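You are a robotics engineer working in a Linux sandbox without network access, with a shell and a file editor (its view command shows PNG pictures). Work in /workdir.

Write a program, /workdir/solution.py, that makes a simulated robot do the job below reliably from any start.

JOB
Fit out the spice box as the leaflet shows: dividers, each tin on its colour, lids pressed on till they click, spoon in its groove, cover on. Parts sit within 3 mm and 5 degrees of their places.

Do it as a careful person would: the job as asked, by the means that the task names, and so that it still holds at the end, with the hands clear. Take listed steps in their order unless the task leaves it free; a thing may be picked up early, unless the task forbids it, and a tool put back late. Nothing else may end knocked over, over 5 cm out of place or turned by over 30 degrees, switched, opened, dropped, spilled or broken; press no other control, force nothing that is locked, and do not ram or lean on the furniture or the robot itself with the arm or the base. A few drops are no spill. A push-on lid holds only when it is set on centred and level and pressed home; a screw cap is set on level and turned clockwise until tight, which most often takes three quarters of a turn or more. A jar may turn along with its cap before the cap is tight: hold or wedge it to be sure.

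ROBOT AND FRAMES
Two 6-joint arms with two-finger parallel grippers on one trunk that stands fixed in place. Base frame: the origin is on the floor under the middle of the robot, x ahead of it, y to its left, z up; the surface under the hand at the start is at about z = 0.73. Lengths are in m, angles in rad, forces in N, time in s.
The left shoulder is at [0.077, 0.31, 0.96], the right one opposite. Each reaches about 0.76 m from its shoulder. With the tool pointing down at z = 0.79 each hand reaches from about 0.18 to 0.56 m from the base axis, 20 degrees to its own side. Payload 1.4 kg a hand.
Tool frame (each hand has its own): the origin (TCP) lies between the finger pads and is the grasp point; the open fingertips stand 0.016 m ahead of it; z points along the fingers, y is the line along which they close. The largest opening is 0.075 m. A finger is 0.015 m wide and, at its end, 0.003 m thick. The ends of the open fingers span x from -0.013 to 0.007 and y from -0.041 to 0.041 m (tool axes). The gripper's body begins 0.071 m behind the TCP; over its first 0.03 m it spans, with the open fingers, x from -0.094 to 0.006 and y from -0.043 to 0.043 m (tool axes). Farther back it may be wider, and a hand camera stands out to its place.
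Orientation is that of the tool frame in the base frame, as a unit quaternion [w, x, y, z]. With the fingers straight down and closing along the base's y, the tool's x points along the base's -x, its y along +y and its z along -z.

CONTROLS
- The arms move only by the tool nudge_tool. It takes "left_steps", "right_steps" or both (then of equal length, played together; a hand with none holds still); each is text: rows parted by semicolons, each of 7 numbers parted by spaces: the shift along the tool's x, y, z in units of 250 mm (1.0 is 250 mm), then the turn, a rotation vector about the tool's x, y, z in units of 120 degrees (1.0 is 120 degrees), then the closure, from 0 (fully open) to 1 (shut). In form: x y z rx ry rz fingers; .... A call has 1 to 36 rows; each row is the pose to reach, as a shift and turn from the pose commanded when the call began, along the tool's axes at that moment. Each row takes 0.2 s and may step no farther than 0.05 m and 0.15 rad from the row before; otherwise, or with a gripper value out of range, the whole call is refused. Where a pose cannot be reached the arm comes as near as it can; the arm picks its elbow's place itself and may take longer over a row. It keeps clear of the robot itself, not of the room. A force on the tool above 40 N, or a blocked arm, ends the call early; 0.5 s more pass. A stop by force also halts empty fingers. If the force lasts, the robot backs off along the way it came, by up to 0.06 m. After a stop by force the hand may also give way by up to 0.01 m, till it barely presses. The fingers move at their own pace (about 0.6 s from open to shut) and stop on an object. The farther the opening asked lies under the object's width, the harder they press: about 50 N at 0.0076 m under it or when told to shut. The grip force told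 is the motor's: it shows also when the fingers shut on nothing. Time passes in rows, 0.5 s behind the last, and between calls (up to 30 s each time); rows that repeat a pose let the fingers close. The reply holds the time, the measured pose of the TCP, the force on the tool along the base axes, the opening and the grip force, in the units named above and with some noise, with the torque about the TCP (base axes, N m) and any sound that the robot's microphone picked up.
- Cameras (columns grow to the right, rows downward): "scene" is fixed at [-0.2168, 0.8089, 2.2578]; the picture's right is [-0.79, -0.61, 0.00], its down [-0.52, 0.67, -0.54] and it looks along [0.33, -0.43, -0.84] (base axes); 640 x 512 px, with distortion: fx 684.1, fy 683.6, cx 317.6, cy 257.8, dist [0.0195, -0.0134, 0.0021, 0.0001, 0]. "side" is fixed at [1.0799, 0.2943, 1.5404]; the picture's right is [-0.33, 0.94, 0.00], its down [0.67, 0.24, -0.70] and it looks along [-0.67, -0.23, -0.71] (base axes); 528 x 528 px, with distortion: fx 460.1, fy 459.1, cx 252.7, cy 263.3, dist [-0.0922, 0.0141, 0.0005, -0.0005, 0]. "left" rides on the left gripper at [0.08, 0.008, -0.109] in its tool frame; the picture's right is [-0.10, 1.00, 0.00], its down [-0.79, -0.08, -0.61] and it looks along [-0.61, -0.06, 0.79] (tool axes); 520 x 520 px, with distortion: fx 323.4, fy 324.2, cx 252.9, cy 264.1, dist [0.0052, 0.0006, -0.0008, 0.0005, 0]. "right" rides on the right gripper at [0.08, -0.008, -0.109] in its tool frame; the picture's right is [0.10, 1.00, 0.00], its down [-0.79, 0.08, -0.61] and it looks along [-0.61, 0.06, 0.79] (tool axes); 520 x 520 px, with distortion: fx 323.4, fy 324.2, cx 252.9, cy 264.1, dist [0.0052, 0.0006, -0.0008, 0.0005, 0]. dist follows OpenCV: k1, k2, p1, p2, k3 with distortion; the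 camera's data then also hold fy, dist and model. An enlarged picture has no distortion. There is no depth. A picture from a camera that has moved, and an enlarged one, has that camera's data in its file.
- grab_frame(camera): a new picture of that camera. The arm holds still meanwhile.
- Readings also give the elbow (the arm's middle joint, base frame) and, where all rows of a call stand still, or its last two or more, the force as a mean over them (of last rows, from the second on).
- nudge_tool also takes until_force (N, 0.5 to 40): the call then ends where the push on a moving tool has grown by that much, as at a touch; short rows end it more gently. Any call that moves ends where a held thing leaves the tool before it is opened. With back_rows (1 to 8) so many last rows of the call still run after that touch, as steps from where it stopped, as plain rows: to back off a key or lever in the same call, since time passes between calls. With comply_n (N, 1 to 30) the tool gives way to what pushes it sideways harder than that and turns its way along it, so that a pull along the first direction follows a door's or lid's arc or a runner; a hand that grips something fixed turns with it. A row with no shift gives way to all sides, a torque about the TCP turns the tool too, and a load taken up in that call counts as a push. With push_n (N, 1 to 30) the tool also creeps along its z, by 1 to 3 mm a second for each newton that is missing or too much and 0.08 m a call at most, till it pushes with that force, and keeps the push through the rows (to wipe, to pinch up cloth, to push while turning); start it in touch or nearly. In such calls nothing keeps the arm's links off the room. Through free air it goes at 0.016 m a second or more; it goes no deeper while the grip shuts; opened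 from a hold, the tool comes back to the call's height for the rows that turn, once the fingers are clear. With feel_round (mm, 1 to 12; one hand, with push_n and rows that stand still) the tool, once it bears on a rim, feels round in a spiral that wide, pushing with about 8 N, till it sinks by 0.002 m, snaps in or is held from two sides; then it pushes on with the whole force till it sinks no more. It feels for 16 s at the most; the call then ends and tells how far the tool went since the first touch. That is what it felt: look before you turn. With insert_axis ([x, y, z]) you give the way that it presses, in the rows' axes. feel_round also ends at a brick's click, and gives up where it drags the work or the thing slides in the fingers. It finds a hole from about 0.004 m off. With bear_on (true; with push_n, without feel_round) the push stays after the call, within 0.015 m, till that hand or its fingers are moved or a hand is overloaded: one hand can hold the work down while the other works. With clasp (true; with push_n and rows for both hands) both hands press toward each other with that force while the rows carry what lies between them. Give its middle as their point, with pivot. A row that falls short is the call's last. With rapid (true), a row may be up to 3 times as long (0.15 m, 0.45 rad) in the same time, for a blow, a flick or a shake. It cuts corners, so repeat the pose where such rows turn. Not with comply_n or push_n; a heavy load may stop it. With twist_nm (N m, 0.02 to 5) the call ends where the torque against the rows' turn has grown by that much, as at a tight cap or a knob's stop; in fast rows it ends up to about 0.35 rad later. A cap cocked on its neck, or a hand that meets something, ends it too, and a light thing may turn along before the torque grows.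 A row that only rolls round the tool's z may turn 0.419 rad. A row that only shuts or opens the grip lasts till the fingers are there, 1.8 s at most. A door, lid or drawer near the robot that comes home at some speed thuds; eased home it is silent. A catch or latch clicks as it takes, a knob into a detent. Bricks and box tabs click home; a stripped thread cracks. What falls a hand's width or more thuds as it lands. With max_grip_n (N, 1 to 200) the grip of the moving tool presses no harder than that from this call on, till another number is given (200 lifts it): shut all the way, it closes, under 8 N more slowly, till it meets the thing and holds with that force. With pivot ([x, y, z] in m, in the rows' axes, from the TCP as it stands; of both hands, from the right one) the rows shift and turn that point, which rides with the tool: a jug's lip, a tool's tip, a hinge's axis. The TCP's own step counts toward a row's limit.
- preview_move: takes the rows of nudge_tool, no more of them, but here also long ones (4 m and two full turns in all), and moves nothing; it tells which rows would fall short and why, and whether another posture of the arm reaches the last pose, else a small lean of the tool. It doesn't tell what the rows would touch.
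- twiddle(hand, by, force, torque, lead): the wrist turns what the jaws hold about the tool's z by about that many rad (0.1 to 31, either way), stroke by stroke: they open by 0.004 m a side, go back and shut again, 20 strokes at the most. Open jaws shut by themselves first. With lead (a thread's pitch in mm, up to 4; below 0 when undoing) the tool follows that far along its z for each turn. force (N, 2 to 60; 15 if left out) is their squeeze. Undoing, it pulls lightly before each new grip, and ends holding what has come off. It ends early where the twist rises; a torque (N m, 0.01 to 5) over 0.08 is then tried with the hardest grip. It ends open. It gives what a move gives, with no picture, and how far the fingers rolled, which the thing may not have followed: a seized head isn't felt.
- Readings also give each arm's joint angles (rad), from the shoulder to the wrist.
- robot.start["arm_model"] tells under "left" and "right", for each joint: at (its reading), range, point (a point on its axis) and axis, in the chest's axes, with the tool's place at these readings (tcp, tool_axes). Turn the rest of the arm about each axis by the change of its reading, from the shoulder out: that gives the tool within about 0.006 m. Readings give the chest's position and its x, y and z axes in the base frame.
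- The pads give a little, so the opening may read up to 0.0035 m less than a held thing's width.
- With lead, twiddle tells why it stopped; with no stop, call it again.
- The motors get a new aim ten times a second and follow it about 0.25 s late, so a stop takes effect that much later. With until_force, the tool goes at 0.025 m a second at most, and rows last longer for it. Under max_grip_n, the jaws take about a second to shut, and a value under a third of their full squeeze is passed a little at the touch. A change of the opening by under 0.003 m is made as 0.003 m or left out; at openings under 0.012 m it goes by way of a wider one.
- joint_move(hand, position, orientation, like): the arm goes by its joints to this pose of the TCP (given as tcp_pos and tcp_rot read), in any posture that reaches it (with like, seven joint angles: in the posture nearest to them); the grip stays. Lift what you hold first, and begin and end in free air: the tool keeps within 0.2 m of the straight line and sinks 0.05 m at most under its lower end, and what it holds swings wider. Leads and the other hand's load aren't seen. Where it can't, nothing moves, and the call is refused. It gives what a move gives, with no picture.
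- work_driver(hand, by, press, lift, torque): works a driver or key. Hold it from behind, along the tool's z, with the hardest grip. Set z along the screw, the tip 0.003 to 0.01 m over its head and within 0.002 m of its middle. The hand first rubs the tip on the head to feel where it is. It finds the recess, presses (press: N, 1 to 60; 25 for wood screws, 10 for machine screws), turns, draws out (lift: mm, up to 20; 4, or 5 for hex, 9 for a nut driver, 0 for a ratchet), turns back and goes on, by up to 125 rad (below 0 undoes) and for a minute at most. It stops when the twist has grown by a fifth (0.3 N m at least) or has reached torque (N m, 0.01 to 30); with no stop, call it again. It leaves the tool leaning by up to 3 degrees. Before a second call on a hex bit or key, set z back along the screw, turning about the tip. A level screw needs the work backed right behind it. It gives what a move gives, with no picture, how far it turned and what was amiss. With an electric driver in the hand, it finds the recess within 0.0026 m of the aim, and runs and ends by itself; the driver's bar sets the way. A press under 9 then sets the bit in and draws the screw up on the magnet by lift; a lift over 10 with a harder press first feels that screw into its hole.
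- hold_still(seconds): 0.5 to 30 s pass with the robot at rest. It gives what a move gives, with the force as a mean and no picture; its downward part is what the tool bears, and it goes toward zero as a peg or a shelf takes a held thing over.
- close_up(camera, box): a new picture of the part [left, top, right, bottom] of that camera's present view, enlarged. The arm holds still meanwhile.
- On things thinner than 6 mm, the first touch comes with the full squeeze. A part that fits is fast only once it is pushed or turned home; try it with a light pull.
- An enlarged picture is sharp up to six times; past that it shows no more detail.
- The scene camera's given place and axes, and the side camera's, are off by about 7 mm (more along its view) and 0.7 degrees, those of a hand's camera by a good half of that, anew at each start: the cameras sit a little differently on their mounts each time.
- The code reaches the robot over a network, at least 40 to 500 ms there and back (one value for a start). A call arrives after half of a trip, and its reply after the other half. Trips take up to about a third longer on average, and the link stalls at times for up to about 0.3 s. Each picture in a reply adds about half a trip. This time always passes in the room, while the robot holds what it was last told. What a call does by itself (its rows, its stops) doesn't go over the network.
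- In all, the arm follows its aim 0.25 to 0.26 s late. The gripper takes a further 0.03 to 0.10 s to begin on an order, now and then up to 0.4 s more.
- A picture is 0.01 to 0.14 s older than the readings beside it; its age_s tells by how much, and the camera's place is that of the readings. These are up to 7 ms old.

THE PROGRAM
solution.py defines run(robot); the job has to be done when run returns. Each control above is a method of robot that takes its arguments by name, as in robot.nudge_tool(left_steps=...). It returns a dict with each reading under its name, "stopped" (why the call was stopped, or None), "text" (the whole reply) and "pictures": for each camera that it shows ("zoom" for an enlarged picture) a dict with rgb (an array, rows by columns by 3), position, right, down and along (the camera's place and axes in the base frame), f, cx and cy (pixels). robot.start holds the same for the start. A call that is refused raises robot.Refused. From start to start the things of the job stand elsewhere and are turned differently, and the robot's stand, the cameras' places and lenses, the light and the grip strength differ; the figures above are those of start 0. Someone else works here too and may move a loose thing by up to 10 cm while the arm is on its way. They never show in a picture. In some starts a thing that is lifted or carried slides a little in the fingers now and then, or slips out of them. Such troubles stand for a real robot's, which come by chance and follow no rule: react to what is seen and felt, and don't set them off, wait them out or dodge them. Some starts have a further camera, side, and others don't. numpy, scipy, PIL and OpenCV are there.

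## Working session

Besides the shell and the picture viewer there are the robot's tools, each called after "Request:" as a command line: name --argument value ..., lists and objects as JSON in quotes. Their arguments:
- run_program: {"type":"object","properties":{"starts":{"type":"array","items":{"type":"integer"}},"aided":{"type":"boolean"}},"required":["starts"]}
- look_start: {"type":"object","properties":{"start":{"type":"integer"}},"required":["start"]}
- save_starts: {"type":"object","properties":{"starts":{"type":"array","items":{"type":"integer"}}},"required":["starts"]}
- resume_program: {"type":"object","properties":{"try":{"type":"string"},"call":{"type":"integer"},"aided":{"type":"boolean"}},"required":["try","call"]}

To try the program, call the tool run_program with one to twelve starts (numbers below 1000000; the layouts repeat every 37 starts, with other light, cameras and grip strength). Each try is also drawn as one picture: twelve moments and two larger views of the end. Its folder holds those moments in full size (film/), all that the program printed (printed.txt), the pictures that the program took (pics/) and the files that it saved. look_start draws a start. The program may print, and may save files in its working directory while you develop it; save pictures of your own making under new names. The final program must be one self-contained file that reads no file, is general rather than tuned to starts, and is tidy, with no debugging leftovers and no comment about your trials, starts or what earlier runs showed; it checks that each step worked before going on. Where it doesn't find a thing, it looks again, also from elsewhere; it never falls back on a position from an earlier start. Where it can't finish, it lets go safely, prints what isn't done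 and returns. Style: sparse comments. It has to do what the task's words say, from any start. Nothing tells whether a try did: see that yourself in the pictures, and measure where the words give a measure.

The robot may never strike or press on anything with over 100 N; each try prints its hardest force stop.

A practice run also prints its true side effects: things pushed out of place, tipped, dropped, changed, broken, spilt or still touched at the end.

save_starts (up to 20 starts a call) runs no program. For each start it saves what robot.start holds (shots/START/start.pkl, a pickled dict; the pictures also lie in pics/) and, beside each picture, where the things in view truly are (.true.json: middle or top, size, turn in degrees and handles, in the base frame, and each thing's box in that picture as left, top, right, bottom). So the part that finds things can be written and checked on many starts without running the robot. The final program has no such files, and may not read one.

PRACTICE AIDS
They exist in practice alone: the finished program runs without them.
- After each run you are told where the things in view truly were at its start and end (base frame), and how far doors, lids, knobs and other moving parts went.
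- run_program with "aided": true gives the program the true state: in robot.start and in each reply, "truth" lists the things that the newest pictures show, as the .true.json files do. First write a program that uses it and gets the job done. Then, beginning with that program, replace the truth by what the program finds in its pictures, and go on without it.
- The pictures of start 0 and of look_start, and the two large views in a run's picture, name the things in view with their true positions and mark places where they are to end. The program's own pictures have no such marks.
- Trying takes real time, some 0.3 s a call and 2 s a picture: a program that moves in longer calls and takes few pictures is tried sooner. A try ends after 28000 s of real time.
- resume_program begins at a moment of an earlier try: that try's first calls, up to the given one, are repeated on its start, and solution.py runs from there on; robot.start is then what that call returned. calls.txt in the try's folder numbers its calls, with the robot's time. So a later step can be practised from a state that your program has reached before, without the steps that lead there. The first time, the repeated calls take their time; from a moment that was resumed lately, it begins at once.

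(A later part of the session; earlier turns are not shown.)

```bash
cd /workdir; cat src/job.py
```

```text
from calib import *  #dev
from grasps import *  #dev
from plan0 import *  #dev
from devkit import mm, note, snap  #dev

SAFE = TABLE + 0.17
RELAY = 1.2
RIM = 0.007
FINE = (0.002, 0.0012, 0.0008)
# How far the box may be from where a picture should have it: the spread, and the range to search.
ELSEWHERE = [0.01, 0.01, 0.004, 0.012, 0.012, 0.05], [0.01, 0.01, 0, 0, 0, 0.05]
NUDGED = [0.004, 0.004, 0.0004, 0.003, 0.003, 0.03], [0.006, 0.006, 0, 0, 0, 0.04]
ASKEW = [0.01, 0.01, 0.01, 0.01, 0.01, 0.02], [0.012, 0.012, 0, 0, 0, 0.02]
STEADY = [0.001, 0.001, 0.0015, 0.003, 0.003, 0.003], [0.003, 0.003, 0.003, 0, 0, 0]
# The same for a thing in the pinch, from where it last lay there.
FIRM = {"divider": ([0.0004, 0.0003, 0.0004, 0.004, 0.03, 0.003], [0.001, 0, 0.001, 0, 0.06, 0]),
        "spoon": ([0.001, 0.0003, 0.001, 0.2, 0.06, 0.003], [0.003, 0, 0.0018, 0, 0.08, 0])}
LOOSE = [0.004, 0.0006, 0.004, 0.006, 0.06, 0.005], [0.003, 0, 0.0048, 0, 0.08, 0]
ROLLED = [0.004, 0.0006, 0.002, 0.2, 0.06, 0.005], [0.003, 0, 0.0015, 0, 0.08, 0]


def aloft(T):
    """T, moved up to the safe height and out from the robot's plate."""
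    return frame(np.maximum(T[:3, 3], [0.25, -1, SAFE]), T[:3, :3])


def seated(X, gap=0.0055):
    """Whether the cover, at this pose from its seat, is down over the box's lip all round."""
    return apply(X, np.insert(oblong(-0.099, 0.099, -0.088, 0.088), 2, 0, 1))[:, 2].max() < gap


class Job:
    def __init__(self, robot):
        self.link = Link(robot)
        self.arms = [Arm(self.link, name) for name in ("left", "right")]
        self.world = World()
        self.bare = np.zeros((0, 2))
        self.trip = None
        for thing in self.world.parts:
            thing.grasps = grasps_for(thing)

    def other(self, arm):
        return self.arms[arm is self.arms[0]]

    # Looking round

    def survey(self):
        """Look over the table with both hands, learn the arms' errors from the box, and find the things."""
        world, views, sightings = self.world, [], []

        def look(arm):
            view = arm.look()
            views.append(view)
            fit = sight_box(view)
            if fit:
                sightings.append((view, inv(view.T) @ fit.T, fit.info))
            return view

        def adjust():
            if not sightings:
                raise Trouble("the box was not found")
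            view, seen, _ = max(sightings, key=lambda s: s[2][2, 2])
            T = view.T @ seen
            world.box.put(calibrate(self.arms, sightings, flat(*T[:2, 3], TABLE + FLOOR, yaw_of(T)))[0])
            for view in views:
                view.arm.place(view)

        def tour(arm, poses):
            seen = []
            for T in poses:
                try:
                    arm.move(T, rest=3)
                    seen.append(look(arm))
                except Trouble:
                    arm.slide(UP * 0.02)
                    arm.sync()
            return seen

        for arm in self.arms:
            find_mount(arm, [look(arm)])
        with contextlib.suppress(Trouble):
            self.arms[1].move(park_pose(self.arms[1]))
        for arm in self.arms:
            arm.closure = 1.0
            tour(arm, [survey_pose(arm, *pose) for pose in SURVEY[arm.name]])
            adjust()
            arm.closure = 0.0
            find_mount(arm, tour(arm, calibration_poses(arm, world.box.T[:3, 3], 4)))
            self.park(arm)
        adjust()
        world.find_room(views)
        plan = Plan(views)
        for thing in [world.cover, world.rack, *sorted(world.tins, key=lambda t: t.colour == "black"),
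                      *world.lids, world.spoon]:
            world.locate(thing, plan)
        note("survey", [f"{t.name[:3]}{t.sure * 100:.0f}" for t in world.things if hasattr(t, "sure")])  #dev
        self.bare = plan.bare()

    def find(self, thing):
        """Look for a thing anew: first round where it was last, then all over the table."""
        world, views = self.world, []
        centres = [] if thing.last is None else [thing.last]
        centres += [np.array([x, y, TABLE]) for x, y in SEARCH]
        for k, centre in enumerate(centres):
            arm = self.nearest_arm(centre)
            arm.closure, arm.skew = 1.0, np.eye(4)
            self.park(self.other(arm))
            for T in lookouts(world, arm, centre):
                self.travel(arm, T)
                views.append(arm.look())
            near = k == 0 and thing.last is not None
            area = np.repeat(centre[:2], 2) + [-0.14, 0.14, -0.14, 0.14] if near else AREA
            sure = world.locate(thing, Plan(views, area)) if views else 0
            note(" find", thing.name, k, len(views), "%.2f" % sure, "c", self.link.robot.count())  #dev
            if sure:
                return
        raise Trouble(f"the {thing.name} was not found")

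    # Moving about

    def park(self, arm):
        """Take an arm out of the way; what it holds stays upright."""
        arm.skew, T = np.eye(4), park_pose(arm)
        if arm.holding:
            now = arm.true(arm.aim)
            turn = np.arctan2(*(T[:2, 3] - arm.chain.base)[::-1]) - np.arctan2(*(now[:2, 3] - arm.chain.base)[::-1])
            T = arm.nearest(frame(T[:3, 3] + [0.03, 0, -0.05], rot(UP * turn) @ now[:3, :3]))
        if np.linalg.norm(arm.true(arm.aim)[:3, 3] - T[:3, 3]) > 0.02:
            self.travel(arm, T)

    def watch(self, trip):
        """Have the idle arm look at the box from its own side, and not along a divider."""
        arm, centre, seat = self.other(trip.arm), trip.box.T[:3, 3], trip.box.T @ trip.seat
        T, aside = (watch_pose(arm, eye, centre) for eye in WATCH[arm.name])
        usual, other = (abs(unit(eye[:2] - seat[:2, 3]) @ seat[:2, 1]) for eye in WATCH[arm.name])
        free = np.linalg.norm(aside[:2, 3] - centre[:2]) > 0.2 and self.world.headroom(aside) > 0.03
        if trip.thing.kind == "divider" and usual < min(0.4, other - 0.1) and free and arm.reaches(aside, 0.1):
            T = aside
            note("  watch aside %.2f %.2f" % (usual, other))  #dev
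        if np.linalg.norm(untwist(inv(arm.true(arm.aim)) @ T)) > 0.08:
            arm.closure, arm.skew = 0.0, np.eye(4)
            self.travel(arm, T)

    def travel(self, arm, T):
        """To T by way of the safe height, round the leaflet."""
        start = arm.true(arm.aim)
        path = arm.route(start, T)
        if np.linalg.norm(T[:2, 3] - start[:2, 3]) > 0.04 or np.linalg.norm(untwist(inv(start) @ T)[3:]) > 0.3:
            A, B = (arm.nearest(aloft(P)) for P in (start, T))
            level = arm.route(A, B)
            for pull in (0.0, 0.04, 0.08, 0.12, 0.16):
                bow = np.sin(np.pi * np.arange(1, len(level)) / len(level)) ** 0.5
                path = [arm.nearest(aloft(flat(-pull * b, 0) @ P)) for b, P in zip(bow, level[:-1])] + [B]
                if min(self.world.headroom(P) for P in path) > min(0.015, *map(self.world.headroom, (A, B))) - 0.002:
                    break
            path = arm.route(start, A) + path + arm.route(B, T)
        arm.follow(path + [T] * 2)
        arm.sync()
        if np.linalg.norm(arm.pose()[:3, 3] - T[:3, 3]) > 0.025:
            raise Trouble(f"the {arm.name} arm does not get to its place")

    # Planning

    def efforts(self, thing, T, tight, before=(None, None)):
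        return [efforts(self.world, arm, thing, thing.grasps, T, tight, b) for arm, b in zip(self.arms, before)]

    def cheapest(self, thing, picks, places, care=1.0):
        return min((Trip(arm, thing, thing.grasps, a, b, care) for arm, a, b in zip(self.arms, picks, places)),
                   key=lambda t: t.cost)

    def nearest_arm(self, point):
        return min((arm for arm in self.arms if not arm.holding), key=lambda a: np.linalg.norm(a.chain.base - point[:2]))

    def plan(self, thing, errand=None):
        """The next trip: to the thing's seat or its errand, or to a spot on the table from where that is easier."""
        world, box = self.world, self.world.box
        inside = thing.kind != "cover" and np.linalg.norm(world.offset(thing)[:3, 3]) < 0.009
        picks, places = self.efforts(thing, thing.T, inside), self.efforts(thing, box.T @ thing.seat, True)
        if errand:
            places = [[best_stroke(world, arm, errand, g.T)[:2] if g.T[0, 3] < -0.05 and g.T[0, 2] > 0.6 else (np.inf, None)
                       for g in thing.grasps] for arm in self.arms]
        trip = self.cheapest(thing, picks, picks if inside else places)
        trip.final, trip.inside, trip.errand, total = True, inside, errand, trip.cost
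        if total > RELAY + 0.2 and thing.kind != "divider" and not inside:
            for spot in self.spots(thing):
                rest = RELAY + self.cheapest(thing, self.efforts(thing, spot, False, places), places).cost
                if rest < total:
                    first = self.cheapest(thing, picks, self.efforts(thing, spot, True, picks), 0.4)
                    if first.cost + rest < total:
                        trip, total = first, first.cost + rest
        far = not np.isfinite(total) or trip.grasp.lean > 0.6 and thing.tries > 3
        if thing.kind == "lid" and far and not inside and not world.spoon.done:
            if world.spoon.T is None:
                self.find(world.spoon)
            with contextlib.suppress(Trouble):
                return self.plan(world.spoon, thing)
        if not np.isfinite(trip.cost):
            raise Trouble(f"the {thing.name} is out of reach")
        turn = yaw_of(inv(box.T @ thing.seat) @ trip.target)
        if len(thing.symmetry) < 3:
            turn = min(thing.symmetry, key=lambda yaw: abs(wrap(yaw - turn)))
        trip.box, trip.seat = box, thing.seat @ flat(0, 0, 0, turn)
        return trip

    def spots(self, thing):
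        """Free places on the table where a thing can be put down, handy for both arms."""
        world = self.world
        xy = lattice((0.2, -0.25), (0.55, 0.45), 0.01)
        bare = cKDTree(self.bare)
        xy = xy[[bare.query(p + disc(thing.radius + 0.006, 0.008))[0].max() < 0.005 for p in xy]]
        gap = world.distance(np.column_stack([xy, np.full(len(xy), TABLE + 0.004)]), world.others(thing))
        xy, chosen = xy[gap > thing.radius + 0.02], []
        for wish in ((0.33, 0.02), (0.38, -0.06), (0.33, 0.12), (0.42, 0.0)) if len(xy) else ():
            p = xy[np.argmin(np.linalg.norm(xy - wish, axis=1))]
            if all(np.linalg.norm(p - c) > 0.02 for c in chosen):
                chosen.append(p)
        return [flat(*p, TABLE, yaw) for p in chosen for yaw in (turns(6) if len(thing.symmetry) < 3 else [0])]

    def pair_lids(self):
        """Give each tin the lid that is easiest to bring to it."""
        world = self.world
        seats = [tin.seat @ flat(0, 0, NECK) for tin in world.tins]
        places = [self.efforts(world.lids[0], world.box.T @ seat, True) for seat in seats]
        costs = np.zeros((len(seats), len(seats)))
        for i, lid in enumerate(world.lids):
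            if lid.T is not None:
                picks = self.efforts(lid, lid.T, False)
                costs[i] = [min(self.cheapest(lid, picks, p).cost, 4) for p in places]
        for lid, k in zip(world.lids, linear_sum_assignment(costs)[1]):
            lid.tin, lid.seat, lid.name = world.tins[k], seats[k], f"lid of the {world.tins[k].name}"
        world.parts[9:15] = sorted(world.lids, key=lambda lid: 1 if lid.T is None else lid.T[0, 3])

    # Taking and leaving

    def sight(self, trip, within, views=()):
        """Place anew the thing that the hand is about to take; returns the tool's pose for the grasp."""
        world, thing = self.world, trip.thing
        view, turn = trip.arm.look(), inv(thing.stand(thing.T)) @ trip.source
        if thing in world.rack.riders and within > 0.01:
            fit = world.fit(world.rack, world.rack.T, view, 0.02)
            note(" rack %.2f/%d" % (fit.support, fit.count), mm(untwist(inv(world.rack.T) @ fit.T)))  #dev
            if fit.support < 0.5:
                raise Missing(world.rack)
            world.rack.put(fit.T)
        if thing.kind == "divider":
            fit = Fit([view], thing.shape, thing.T, [0.002, 0.001, 0.0005, 0.003, 0.002, 0.005],
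                      world.around(thing, thing.T), [0.003, 0.002, 0, 0, 0, 0], (0.002, 0.001))
        elif views:
            fit = world.fit(thing, thing.T, view, 0.018)
            note(" one %.2f/%d" % (fit.support, fit.count), mm(untwist(inv(thing.T) @ fit.T)))  #dev
            fit = Fit([view, *views], thing.shape, upright(fit.T, True), [0.01, 0.01, 0.01, 0.2, 0.2, 0.1],
                      world.around(thing, thing.T), [0.01, 0, 0.013, 0, 0.27, 0])
        else:
            fit = world.fit(thing, thing.T, view, within)
        note(" seen %.2f/%d" % (fit.support, fit.count), mm(untwist(inv(thing.T) @ fit.T)), "z %.1f" % ((fit.T[2, 3] - TABLE) * 1e3), "c", self.link.robot.count())  #dev
        snap(self, [fit])  #dev
        if fit.support < 0.4:
            raise Missing(thing)
        thing.put(fit.T)
        trip.source = thing.stand(thing.T) @ turn
        return trip.source @ trip.grasp.T

    def side_views(self, arm, T):
        """Pictures from both sides of the tool's pose T, which tell how high a thing lies."""
        views = []
        for side in (0.05, -0.05):
            P = raised(T @ flat(0, side), 0.03)
            points, room = hand_points(0.02)
            if arm.reaches(P) and self.world.clearance(apply(P, points), room) > 0.01:
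                self.travel(arm, P) if not views else arm.move(P, 0.02, 3)
                views.append(arm.look())
        return views

    def opening(self, trip, T):
        """As wide an opening as is of use and fits between the things around."""
        for opening in np.linspace(trip.grasp.wide, trip.grasp.loose, 4):
            P, room = hand_points(round(opening, 4))
            if self.world.clearance(apply(T, P), room, trip.thing) > 0.002:
                break
        return opening

    def approach(self, trip):
        """Bring the fingers to their place at the thing, looking twice on the way."""
        arm, T, mate = trip.arm, trip.source @ trip.grasp.T, self.other(trip.arm)
        if min(np.linalg.norm(mate.pose()[:2, 3] - P[:2, 3]) for P in (T, trip.target)) < 0.27 or mate.pose()[2, 3] < 0.96:
            self.park(mate)
        height = max(0.03, TABLE + 0.075 - T[2, 3])
        arm.closure, arm.skew = 1 - self.opening(trip, T) / OPEN, np.eye(4)
        over = arm.nearest(raised(T, height))
        views = self.side_views(arm, over) if trip.thing.kind == "spoon" and not trip.inside else []
        arm.move(over, 0.02, 3) if views else self.travel(arm, over)
        arm.descend(raised(self.sight(trip, 0.012, views), -0.002), height - 0.006)
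        T = self.sight(trip, 0.004)
        note(" down", "%.1f" % ((arm.pose() - T)[2, 3] * 1e3), arm.reading("wrist_force"))  #dev
        high = apply(arm.pose(), TIP)[2] > max(apply(T, TIP)[2] + 0.003, TABLE + 0.008)
< truncated lines 296-475 >
...port, fit.count), mm(untwist(trip.grasp.T @ trip.held)), "|" + self.said, "| F", trip.arm.reading("wrist_force")[2], "c", self.link.robot.count())  #dev
        self.record(trip, "obs", X, fit)  #dev
        return X

    def record(self, trip, tag, X, fit):  #dev
        import pickle  #dev
        pickle.dump((tag, self.link.robot.count(), trip.thing.name, trip.arm.name, trip.seat, X, self.world.box.T, fit.support, [(v.T, v.tool) for v in trip.views], {t.name: (inv(self.world.box.T) @ t.T, t.done) for t in self.world.box.load()[1:]}), open("rec.pkl", "ab"))  #dev

    def refit(self, trip, thing):
        """Place anew a thing that stands level in the box."""
        world = self.world
        scene = world.scene(thing, thing.tin)
        if trip.arm.holding:
            scene.append((trip.thing.shape, trip.views[0].tool @ trip.held))
        fit = Fit(trip.views, thing.shape, thing.T, [0.002, 0.002, 0.0001, 0.001, 0.001, 0.001], scene,
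                  [0.003, 0.003, 0, 0, 0, 0], FINE, 0.03)
        if fit.count > 40 and fit.support > 0.45:
            world.stow(thing, frame(np.r_[fit.T[:2, 3], thing.T[2, 3]], thing.T[:3, :3]))
        self.said += " %.2f/%d:%.1f,%.1f" % (fit.support, fit.count, *(world.offset(thing)[:2, 3] * 1000))  #dev

    def check(self, trip):
        """See where the thing has come to rest, and whether the tins still stand in their places."""
        world, thing = self.world, trip.thing
        if thing is world.cover:
            X = self.see_cover(trip)
            world.stow(thing, world.box.T @ trip.seat @ X)
            thing.done = seated(X, 0.003) and world.placed(thing)
            return
        guess = inv(world.box.T) @ thing.T
        views = self.views(trip)
        fit = Fit(views, thing.shape, world.box.T @ guess,
                  [0.005, 0.005, 0.005, 0.03, 0.03, 0.05 if len(thing.symmetry) < 3 else 0.001],
                  world.scene(thing), [0.004, 0.004, 0.004, 0, 0, 0], FINE, 0.03)
        X = inv(world.box.T @ trip.seat) @ fit.T
        snap(self, self.debug + [fit])  #dev
        note("  rests", mm(untwist(X)), "| %.2f/%d" % (fit.support, fit.count), "|" + self.said, "c", self.link.robot.count())  #dev
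        self.record(trip, "rests", X, fit)  #dev
        if fit.support < 0.25:
            raise Missing(thing)
        level = X[2, 3] < 0.002 and tilt_of(X) < 0.06
        thing.fast = thing.fast and X[2, 3] < 0.004
        world.stow(thing, world.box.T @ trip.seat @ (flat(*X[:2, 3], 0, yaw_of(X)) if level else X))
        self.said = "   self/others"  #dev
        if level:
            self.refit(trip, thing)
        thing.done = level and world.placed(thing) and (thing.kind != "lid" or thing.fast)
        for tin in world.tins:
            top = tin.load()[-1]
            if top.done and top is not thing and tin is not thing.tin:
                self.refit(trip, top)
                top.done = world.placed(top)
        note(self.said)  #dev

    # Setting things in

    def hover(self, trip, height):
        if not trip.inside:
            self.travel(trip.arm, trip.arm.nearest(trip.goal(height)))
        self.watch(trip)
        trip.bias = np.zeros(3)
        return self.observe(trip, True)

    def sway(self, trip, X, rows, sizes):
        """Bring the held thing slowly toward a pose from its seat, while the wrist sways it."""
        arm = trip.arm
        way = untwist(inv(arm.aim) @ arm.order(trip.goal(0, frame(trip.bias) @ X)))
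        arm.wiggle([arm.aim @ twist(way * min(1, k / (rows - 4))) for k in range(1, rows + 1)],
                   trip.held[:3, 3], trip.box.T @ trip.seat, sizes)
        return self.observe(trip)

    def lower(self, trip, X, rows=14, sizes=(0.003, 0.003, 0.012)):
        """Sway down to a pose in free air, and learn how far the arm trails."""
        seen = self.sway(trip, X, rows, sizes)
        trip.bias -= [0.7, 0.7, 0.9] * np.clip(seen[:3, 3] - X[:3, 3], -0.006, 0.006)
        trip.bias = np.clip(trip.bias, [-0.008, -0.008, -0.005], 0.008)
        return seen

    def settle(self, trip, X):
        """From X, bring the held thing or the fingertips onto its seat or just over it, as near the middle as may be."""
        for attempt in range(7):
            least = max(-apply(inv(trip.held), FINGER[2:5])[:, 2].min(), 0)
            gap = X[2, 3] - least
            near = np.hypot(*X[:2, 3]) < 0.0013 + 0.0002 * attempt and abs(yaw_of(X)) < 0.04
            if gap < 0.002 and near or gap > 0.007 and attempt > 1 or attempt == 6:
                break
            if gap < 0.005:
                trip.arm.slide(UP * (trip.goal(least + 0.006)[2, 3] - trip.arm.true(trip.arm.aim)[2, 3]), 0.003)
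            X = self.lower(trip, flat(0, 0, least + 0.0004))
        if gap > 0.004:
            raise Trouble(f"the {trip.thing.name} does not go down onto its seat")

    def set_divider(self, trip):
        """Feel for the slots with the divider's foot, then shake it down."""
        arm, half, bias, stalls = trip.arm, trip.thing.radius, np.zeros(3), 0
        X = self.hover(trip, 0.05)
        if not trip.inside:
            arm.descend(trip.goal(0.031), 0.012)
            X = self.observe(trip)
        for step in range(14):
            target, foot, height = trip.box.T @ trip.seat, trip.held[:3, 3], X[2, 3]
            ends = height + half * X[2, 0] * np.array([-1, 1])
            if ends.max() < 0.0012 or stalls and height < 0.004:
                return
            if stalls > 1:
                break
            entered = ends.max() < 0.0268 and (abs(X[1, 3]) < 0.003 or height < 0.02)
            if entered:
                way = untwist(inv(arm.aim) @ arm.order(trip.goal(max(height - 0.012, -0.005))))
                arm.wiggle([arm.aim @ twist(way * min(1, k / 9)) for k in range(1, 13)], foot, target, [0.002, 0.002, 0.012])
            else:
                bias -= 0.6 * np.r_[X[:2, 3], yaw_of(X)]
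                pitch = np.clip(untwist(X)[4], -0.02, 0.02) * (ends.min() < 0.0265)
                T = trip.goal(0.029 - half * abs(pitch), flat(*bias[:2], 0, bias[2]) @ frame(R=rot([0, pitch, 0])))
                arm.wiggle([arm.order(raised(arm.lag(T), -0.007 * min(1, k / 24))) for k in range(1, 31)],
                           foot, target, [0.0025, 0.005, 0.026])
            X = self.observe(trip)
            stalls += entered and height - X[2, 3] < 0.002
        raise Trouble(f"the {trip.thing.name} does not go into its slots")

    def set_tin(self, trip):
        X = self.hover(trip, 0.06)
        if not trip.inside:
            self.lower(trip, flat(0, 0, 0.036))
            X = self.lower(trip, flat(0, 0, 0.008), 18)
        self.settle(trip, X)

    def hook(self, trip):
        """Tip the lid a little, so that its low edge finds its way round the tin's neck."""
        arm, tin, seat = trip.arm, trip.thing.tin, trip.box.T @ trip.seat
        inward = np.r_[seat[:2, :2].T @ unit(arm.chain.base - seat[:2, 3]), 0]
        tilt = frame(R=rot(0.07 * np.cross(UP, inward)))
        for attempt in range(5):
            self.refit(trip, tin)
            note("   tin", self.said.split()[-1])  #dev
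            over = flat(*(inv(trip.box.T @ trip.seat) @ tin.T)[:2, 3]) @ frame(0.0012 * inward) @ tilt
            arm.move(trip.goal(0.02, over), 0.01, 0)
            self.lower(trip, raised(over, 0.011), 14, (0.004, 0.004, 0))
            X = self.sway(trip, raised(over, 0.003), 28, (0.004, 0.004, 0))
            if X[2, 3] < RIM - 0.0014:
                return
            arm.slide(UP * 0.025)
            self.observe(trip)
        raise Trouble(f"the {trip.thing.name} does not go on")

    def press(self, trip, limit):
        """Press straight down on the held thing until it clicks, then ease off."""
        arm, force = trip.arm, 0
        rest = arm.aim
        for more in (10, 7, 4, 3, 3, 3, 3, 3):
            arm.send([arm.pressing(rest, trip.held[:3, 3], force + more * k / 6) for k in range(1, 7)])
            force += more
            note("  push", force, arm.reading("wrist_force"), self.link.sounds)  #dev
            if self.clicked() or np.linalg.norm(arm.reading("wrist_force")) > limit:
                break
        arm.send([arm.pressing(rest, trip.held[:3, 3], f) for f in np.linspace(force, 0, 12)])

    def clicked(self):
        return "snap" in self.link.sounds or "click" in self.link.sounds

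    def pull(self, trip):
        """Lift the lid a little, and see whether its tin comes along."""
        tin = trip.thing.tin
        self.lower(trip, flat(0, 0, 0.011))
        lid = trip.views[0].tool @ trip.held
        scene = self.world.scene(tin) + [(trip.thing.shape, lid)]
        along, left = (Fit(trip.views, tin.shape, T, [0.002, 0.002, 0.0005, 0.01, 0.01, 0.001], scene,
                           [0.003, 0.003, 0, 0, 0, 0], (0.001, 0.0008), 0.03) for T in (lid @ flat(0, 0, -NECK), tin.T))
        note("   pull %.2f/%d %.2f/%d" % (along.support, along.count, left.support, left.count))  #dev
        return along.support > left.support

    def set_lid(self, trip):
        lid = trip.thing
        X = self.hover(trip, 0.04)
        self.link.sounds = ""
        if X[2, 3] > RIM - 0.0014 and not lid.fast:
            self.hook(trip)
        for limit in () if lid.fast else (28, 32):
            if not self.clicked():
                self.sway(trip, flat(0, 0, 0.001), 16, (0.004, 0.004, 0))
                self.press(trip, limit)
        lid.fast = lid.fast or self.clicked() or self.pull(trip)
        if not lid.fast:
            raise Trouble(f"the {lid.name} does not click")
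        self.settle(trip, self.observe(trip))

    def set_spoon(self, trip):
        X = self.hover(trip, 0.06)
        if not trip.inside:
            self.lower(trip, flat(0, 0, 0.026))
            X = self.lower(trip, flat(0, 0, 0.012))
        self.settle(trip, X)

    def set_cover(self, trip):
        """Hook one corner of the cover over the box's lip, draw it against the lip, and let the rest down."""
        arm, box = trip.arm, self.world.box
        if np.linalg.norm(arm.pose()[:2, 3] - box.T[:2, 3]) < 0.15:
            self.park(arm)
        self.watch(trip)
        self.said, self.debug = "", []  #dev
        view = self.overview(trip)
        self.align(view, self.see_box(trip, view, ASKEW[0], ASKEW[1]), True)
        self.hover(trip, 0.06)
        self.see_box(trip, trip.views[0], [0.001] * 3 + [0.002] * 3, None)
        note("  box", self.said)  #dev
        for corner in np.array([[1, 1, 0], [-1, 1, 0]] * 2) @ trip.seat[:3, :3]:
            tilt = frame(R=rot(0.06 * np.cross(UP, corner)))
            for height in (0.042, 0.026):
                self.lower(trip, frame(0.003 * corner + UP * height) @ tilt)
            for height in (0.0085, 0.005, 0.002):
                X = self.sway(trip, frame(0.003 * corner + UP * height) @ tilt, 14, (0.002, 0.002, 0.008))
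                if apply(X, corner * [0.0995, 0.08775, 0])[2] < 0.0045:
                    break
            self.sway(trip, frame(-0.006 * corner + UP * height) @ tilt, 14, (0.002, 0.002, 0.012))
            X = self.sway(trip, frame(-0.005 * corner + UP * 0.001), 30, (0.002, 0.002, 0.015))
            if not seated(X):
                X = self.sway(trip, frame(-0.002 * corner - UP * 0.001), 20, (0.004, 0.004, 0.02))
            if seated(X):
                return
            arm.slide(UP * 0.03)
            self.observe(trip)
        raise Trouble("the cover does not go on")

    # The job

    def step(self, thing):
        """One trip with a thing, or the rest of it."""
        world = self.world
        for lost in (world.box, world.rack if thing in world.rack.riders else thing):
            if lost.T is None and not (lost is thing and self.holding()):
                self.find(lost)
        if not self.holding():
            self.trip = None
            self.trip = trip = self.plan(thing)
            note(trip.thing.name, trip.arm.name, "inside" if trip.inside else "rake" if trip.errand else "final" if trip.final else "relay", "cost %.2f lean %.0f" % (trip.cost, np.degrees(trip.grasp.lean)), "bend %.2f %.2f" % tuple(trip.arm.chain.bend(trip.arm.posture(T @ trip.grasp.T)) for T in (trip.source, trip.target)), "t", self.link.last["t"], "call", self.link.robot.count())  #dev
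            self.pick(trip)
        trip, thing = self.trip, self.trip.thing
        if trip.errand:
            return self.rake(trip)
        if not trip.final:
            return self.put_down(trip)
        if trip.faults > 2 and not (trip.inside or thing.fast or thing.kind == "divider"):
            return self.shed(trip)
        getattr(self, "set_" + thing.kind)(trip)
        self.let_go(trip)
        self.check(trip)

    def holding(self):
        return any(arm.holding for arm in self.arms)

    def recover(self, trouble):
        """Draw the working hand back after something has gone wrong."""
        trip = self.trip
        if isinstance(trouble, Missing):
            self.world.lose(trouble.thing)
        if trip is None:
            return
        arm = trip.arm
        trip.faults += 1
        if not arm.holding:
            self.world.mishaps.append(trip.source @ trip.grasp.T)
        if arm.holding and arm.reading("opening") < arm.holding:
            trip.thing.put(arm.pose() @ trip.held)
            self.world.lose(trip.thing)
            arm.holding = 0
        for _ in range(4) if not trip.inside or not arm.holding else ():
            try:
                arm.slide(UP * np.clip(TABLE + 0.13 - arm.pose()[2, 3], 0.002, 0.1), 0.005)
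                return arm.sync()
            except Trouble:
                continue

    def leave(self):
        """Set down whatever is still held, and take both hands clear."""
        if self.holding():
            with contextlib.suppress(Trouble):
                self.shed(self.trip)
        for arm in self.arms:
            with contextlib.suppress(Trouble):
                self.park(arm)

    def work(self):
        world = self.world
        try:
            if world.box.tries: raise StopIteration  #dev
            world.box.tries = 1  #dev
            self.draw_box()
        except StopIteration: pass  #dev
        except Trouble as trouble:
            self.recover(trouble)
        while world.todo():
            thing = world.todo()[0]
            if self.holding():
                thing = self.trip.thing
            if thing.kind == "lid" and thing.tin is None:
                self.pair_lids()
            thing.tries += 1
            if thing.tries > 14:
                raise Trouble(f"the {thing.name} could not be put in its place")
            try:
                self.step(thing)
            except Trouble as trouble:
                note("TROUBLE", trouble, "c", self.link.robot.count())  #dev
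                self.recover(trouble)
                if thing.kind == "lid" and self.trip is None:
                    world.parts[9:15] = sorted(world.parts[9:15], key=lambda lid: lid is thing)
            self.after(thing)  #dev
```

```bash
cd /workdir; sed -n 290,480p src/job.py
```

```text
        views = self.side_views(arm, over) if trip.thing.kind == "spoon" and not trip.inside else []
        arm.move(over, 0.02, 3) if views else self.travel(arm, over)
        arm.descend(raised(self.sight(trip, 0.012, views), -0.002), height - 0.006)
        T = self.sight(trip, 0.004)
        note(" down", "%.1f" % ((arm.pose() - T)[2, 3] * 1e3), arm.reading("wrist_force"))  #dev
        high = apply(arm.pose(), TIP)[2] > max(apply(T, TIP)[2] + 0.003, TABLE + 0.008)
        if trip.thing.kind == "spoon" and not trip.inside and high and arm.reading("wrist_force")[2] > 8:
            raise Trouble("a finger stands on something beside the spoon")
        n = self.link.robot.count()  #dev
        miss = arm.trim(T, [0, 0, 0.01], 0.0013 if trip.grasp.width else 0.002, 0.0015)
        note(" trim", self.link.robot.count() - n, mm(miss))  #dev
        return T, miss

    def draw(self, arm, thing, hold):
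        """Draw a thing nearer over the table, with the shut fingers or with what they hold."""
        cost, T, legs = best_stroke(self.world, arm, thing, hold)
        note(" draw", thing.name, arm.name, "cost %.2f" % cost, "r %.3f" % arm.span(thing.T), None if legs is None else legs[-1] * 1e3)  #dev
        if not np.isfinite(cost):
            raise Trouble(f"the {thing.name} cannot be drawn nearer")
        trip = Trip(arm, thing, [Grasp(inv(thing.T) @ T)], [(cost, thing.T)], [(0, frame(legs[-1]) @ thing.T)])
        self.trip = self.trip or trip
        self.approach(trip)
        def peek(tag):  #dev
            if thing.kind != "lid": return  #dev
            view = arm.look(); fit = self.world.fit(thing, thing.T, view, 0.025); thing.put(thing.stand(fit.T))  #dev
            sp = Fit([view], self.world.spoon.shape, arm.pose() @ inv(hold), [1e-5] * 6); snap(self, [sp, fit])  #dev
            note("  peek", tag, "%.2f" % fit.support, "lid in spoon frame", (hold @ inv(arm.pose()) @ fit.T)[:3, 3] * 1e3, "moved", mm(untwist(inv(T0) @ fit.T)), "c", self.link.robot.count())  #dev
        T0 = thing.T; peek("down")  #dev
        start, tip, lead, way = arm.true(arm.aim), apply(arm.pose(), TIP), np.zeros(3), unit(legs[-1])
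        for k, shift in enumerate([*legs, *[legs[-1]] * 3]):
            arm.move(frame(shift + lead) @ start, 0.003, 0)
            miss = tip + shift - apply(arm.pose(), TIP)
            note("   miss", miss * 1e3, arm.reading("wrist_force"))  #dev
            if k >= len(legs) - 1 and miss @ way < 0.003:
                break
            lead += 0.7 * np.clip(miss, [-0.012, -0.012, -0.004], [0.012, 0.012, 0.004])
        thing.put(frame(legs[-1] * .85) @ thing.T); peek("end"); thing.put(T0)  #dev
        arm.move(frame(-0.005 * way) @ arm.pose(), rest=1)
        arm.move(raised(arm.pose(), 0.05), 0.008)
        thing.put(frame(legs[-1] - 0.008 * way) @ thing.T)
        self.world.lose(thing)

    def draw_box(self):
        """Draw the box a little nearer if it stands at the end of the arms' reach."""
        world, box = self.world, self.world.box
        places = [self.efforts(d, box.T @ d.seat, True) for d in world.dividers]
        if max(self.cheapest(d, p, p).cost for d, p in zip(world.dividers, places)) > 4:
            self.draw(self.nearest_arm(box.T[:3, 3]), box, np.eye(4))

    def rake(self, trip):
        """Rake a lid that lies out of reach nearer with the spoon, and put the spoon down again."""
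        lid, trip.errand, trip.faults = trip.errand, None, 3
        self.draw(trip.arm, lid, inv(trip.held))
        self.shed(trip)

    def pick(self, trip):
        world, arm, thing, grasp = self.world, trip.arm, trip.thing, trip.grasp
        T, miss = self.approach(trip)
        push = arm.reading("wrist_force")[2]
        if np.hypot(*miss[:2]) > 0.005 or miss[2] < (-0.002 if push > 18 else -0.006):
            raise Trouble(f"the fingers do not get to the {thing.name}")
        if thing.kind == "spoon" and push < 10 and apply(T, TIP)[2] < TABLE + 0.005:
            arm.slide(-UP * (0.003 + max(-miss[2], 0)), 0.001)
        trip.held = inv(arm.pose()) @ trip.source
        trip.held[1, 3] = 0
        arm.grip(0)
        note(" grip", arm.reading("opening"), arm.reading("grip_force"))  #dev
        if abs(arm.reading("opening") + 0.001 - grasp.width) > 0.0035:
            arm.grip(self.opening(trip, T))
            raise Missing(thing)
        if thing.kind in ("tin", "lid") and not trip.inside:
            self.bare = np.vstack([self.bare, disc(0.035, 0.004) + thing.T[:2, 3]])
        world.take(thing)
        arm.holding = max(grasp.width - 0.005, 0.0015)
        if not trip.inside:
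            arm.slide(UP * 0.02, 0.005)

    def let_go(self, trip):
        arm, T = trip.arm, trip.arm.pose()
        trip.thing.put(T @ trip.held)
        arm.holding = 0
        arm.grip(self.opening(trip, T))
        arm.slide(UP * max(0.035, TABLE + 0.095 - T[2, 3]), 0.006)
        arm.sync()

    def put_down(self, trip):
        arm, thing = trip.arm, trip.thing
        goal, arm.skew = trip.target @ inv(trip.held), np.eye(4)
        self.travel(arm, arm.nearest(raised(goal, 0.055)))
        arm.descend(raised(goal, -0.004), 0.03)
        self.let_go(trip)
        thing.put(flat(*thing.T[:2, 3], TABLE, yaw_of(thing.T)))

    def shed(self, trip):
        """Put the held thing down on the table, where it was taken if there is no better spot."""
        ways = [(efforts(self.world, trip.arm, trip.thing, [trip.grasp], spot, True)[0]) for spot in self.spots(trip.thing)]
        trip.target = min(ways + [(9, trip.source)], key=lambda way: way[0])[1]
        self.put_down(trip)

    # Watching the work in the box

    def overview(self, trip):
        """A picture of the box from the hand that watches."""
        arm = trip.arm
        view = self.other(arm).zoom(apply(self.world.box.T, lattice((-0.105, -0.11, -0.01), (0.105, 0.075, 0.06), 0.1)))
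        for part in gripper_parts(arm.reading("opening")):
            view.block(apply(arm.pose(), part), 0.005)
        return view

    def see_box(self, trip, view, sigma, search):
        """The box's pose according to this view."""
        world, box = self.world, self.world.box
        fixed = [divider for divider in world.dividers if divider.done]
        scene = world.scene(box, *fixed)
        if trip.arm.holding:
            scene.append((trip.thing.shape, trip.arm.pose() @ trip.held))
        shape = Group([(box.shape, np.eye(4))] + [(divider.shape, divider.seat) for divider in fixed])
        fit = Fit([view], shape, box.T, sigma, scene, search)
        self.said += " %.2f/%d " % (fit.support, fit.count) + mm(untwist(inv(box.T) @ fit.T))  #dev
        self.debug.append(fit)  #dev
        if fit.support < 0.3:
            note(self.said); snap(self, self.debug)  #dev
            raise Missing(box)
        return fit.T

    def align(self, view, seen, lasting):
        """Set a view right in which the box was seen at this pose."""
        shift = self.world.box.T @ inv(seen)
        view.T, view.tool = shift @ view.T, shift @ view.tool
        if lasting:
            view.arm.skew = shift @ view.arm.skew

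    def views(self, trip, anew=False):
        """A picture from the working hand and one from the other, each set right by the box.

        At first the working hand tells where the box stands; after that the still one tells how it moves.
        """
        self.said, self.debug = "", []  #dev
        box, own, far = self.world.box, trip.arm.look(), self.overview(trip)
        first, second = (own, far) if anew else (far, own)
        seen = self.see_box(trip, first, *(ELSEWHERE if anew else NUDGED))
        box.put(upright(frame(np.r_[seen[:2, 3], box.T[2, 3]], seen[:3, :3])))
        self.align(first, seen, anew)
        self.align(second, self.see_box(trip, second, *(ASKEW if anew else STEADY)), True)
        trip.views = own, far
        return own, far

    def see_cover(self, trip):
        """The cover's pose from its seat; the box, which it hides, is taken to stand still."""
        arm, cover, view = trip.arm, trip.thing, self.overview(trip)
        T = arm.pose() @ trip.held if arm.holding else cover.T
        fit = max((Fit([view], cover.shape, T, [0.01] * 3 + [0.03] * 3, search=search)
                   for search in ([0.012, 0.012, 0, 0, 0, 0.03], [0.004, 0.004, 0.005, 0.05, 0.05, 0])), key=lambda f: f.count)
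        X = inv(self.world.box.T @ trip.seat) @ fit.T
        snap(self, [fit])  #dev
        note("  obs", mm(untwist(X)), "| %.2f/%d" % (fit.support, fit.count), mm(untwist(inv(T) @ fit.T)), "| F", arm.reading("wrist_force")[2], "c", self.link.robot.count())  #dev
        if fit.support < 0.5:
            raise Missing(cover)
        trip.held, trip.views = inv(arm.pose()) @ fit.T, [view]
        return X

    def observe(self, trip, anew=False):
        """The held thing's pose from its seat."""
        world, thing = self.world, trip.thing
        if thing is world.cover:
            return self.see_cover(trip)
        views = self.views(trip, anew)
        long, fits = len(thing.symmetry) < 3, []
        sigma, search = ROLLED if thing is world.spoon else LOOSE
        guesses = [(1.0, 0, *FIRM[thing.kind])] if long and not anew else []
        guesses += [(0.7 - 4 * abs(slip), slip, sigma, np.multiply(search, wide))
                    for slip, wide in [(0, 1), (0, 3)] + [(x, 2) for x in (0.012, -0.012, 0.024, -0.024, 0.036, -0.036) if long]]
        for worth, slip, sigma, search in guesses:
            tool = inv(trip.held @ flat(slip, 0))
            pinch = flat(*apply(tool, [0, 0, 0.007]), np.arctan2(-tool[0, 1], tool[1, 1]))
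            fit = Fit(views, thing.shape, views[0].tool @ inv(tool), sigma, world.scene(), search, FINE, 0.03, pinch)
            fits.append((fit.count * worth, fit))
            if fit.support > (0.65 if long else 0.55):
                break
        fit = max(fits, key=lambda found: found[0])[1]
        if thing is world.spoon:
            fit.T = thing.stand(fit.T)
        trip.held = inv(views[0].tool) @ fit.T
        X = inv(world.box.T @ trip.seat) @ fit.T
        snap(self, self.debug + [fit])  #dev
        note("  obs", mm(untwist(X)), "| %.2f/%d" % (fit.support, fit.count), mm(untwist(trip.grasp.T @ trip.held)), "|" + self.said, "| F", trip.arm.reading("wrist_force")[2], "c", self.link.robot.count())  #dev
        self.record(trip, "obs", X, fit)  #dev
        return X

    def record(self, trip, tag, X, fit):  #dev
        import pickle  #dev
```

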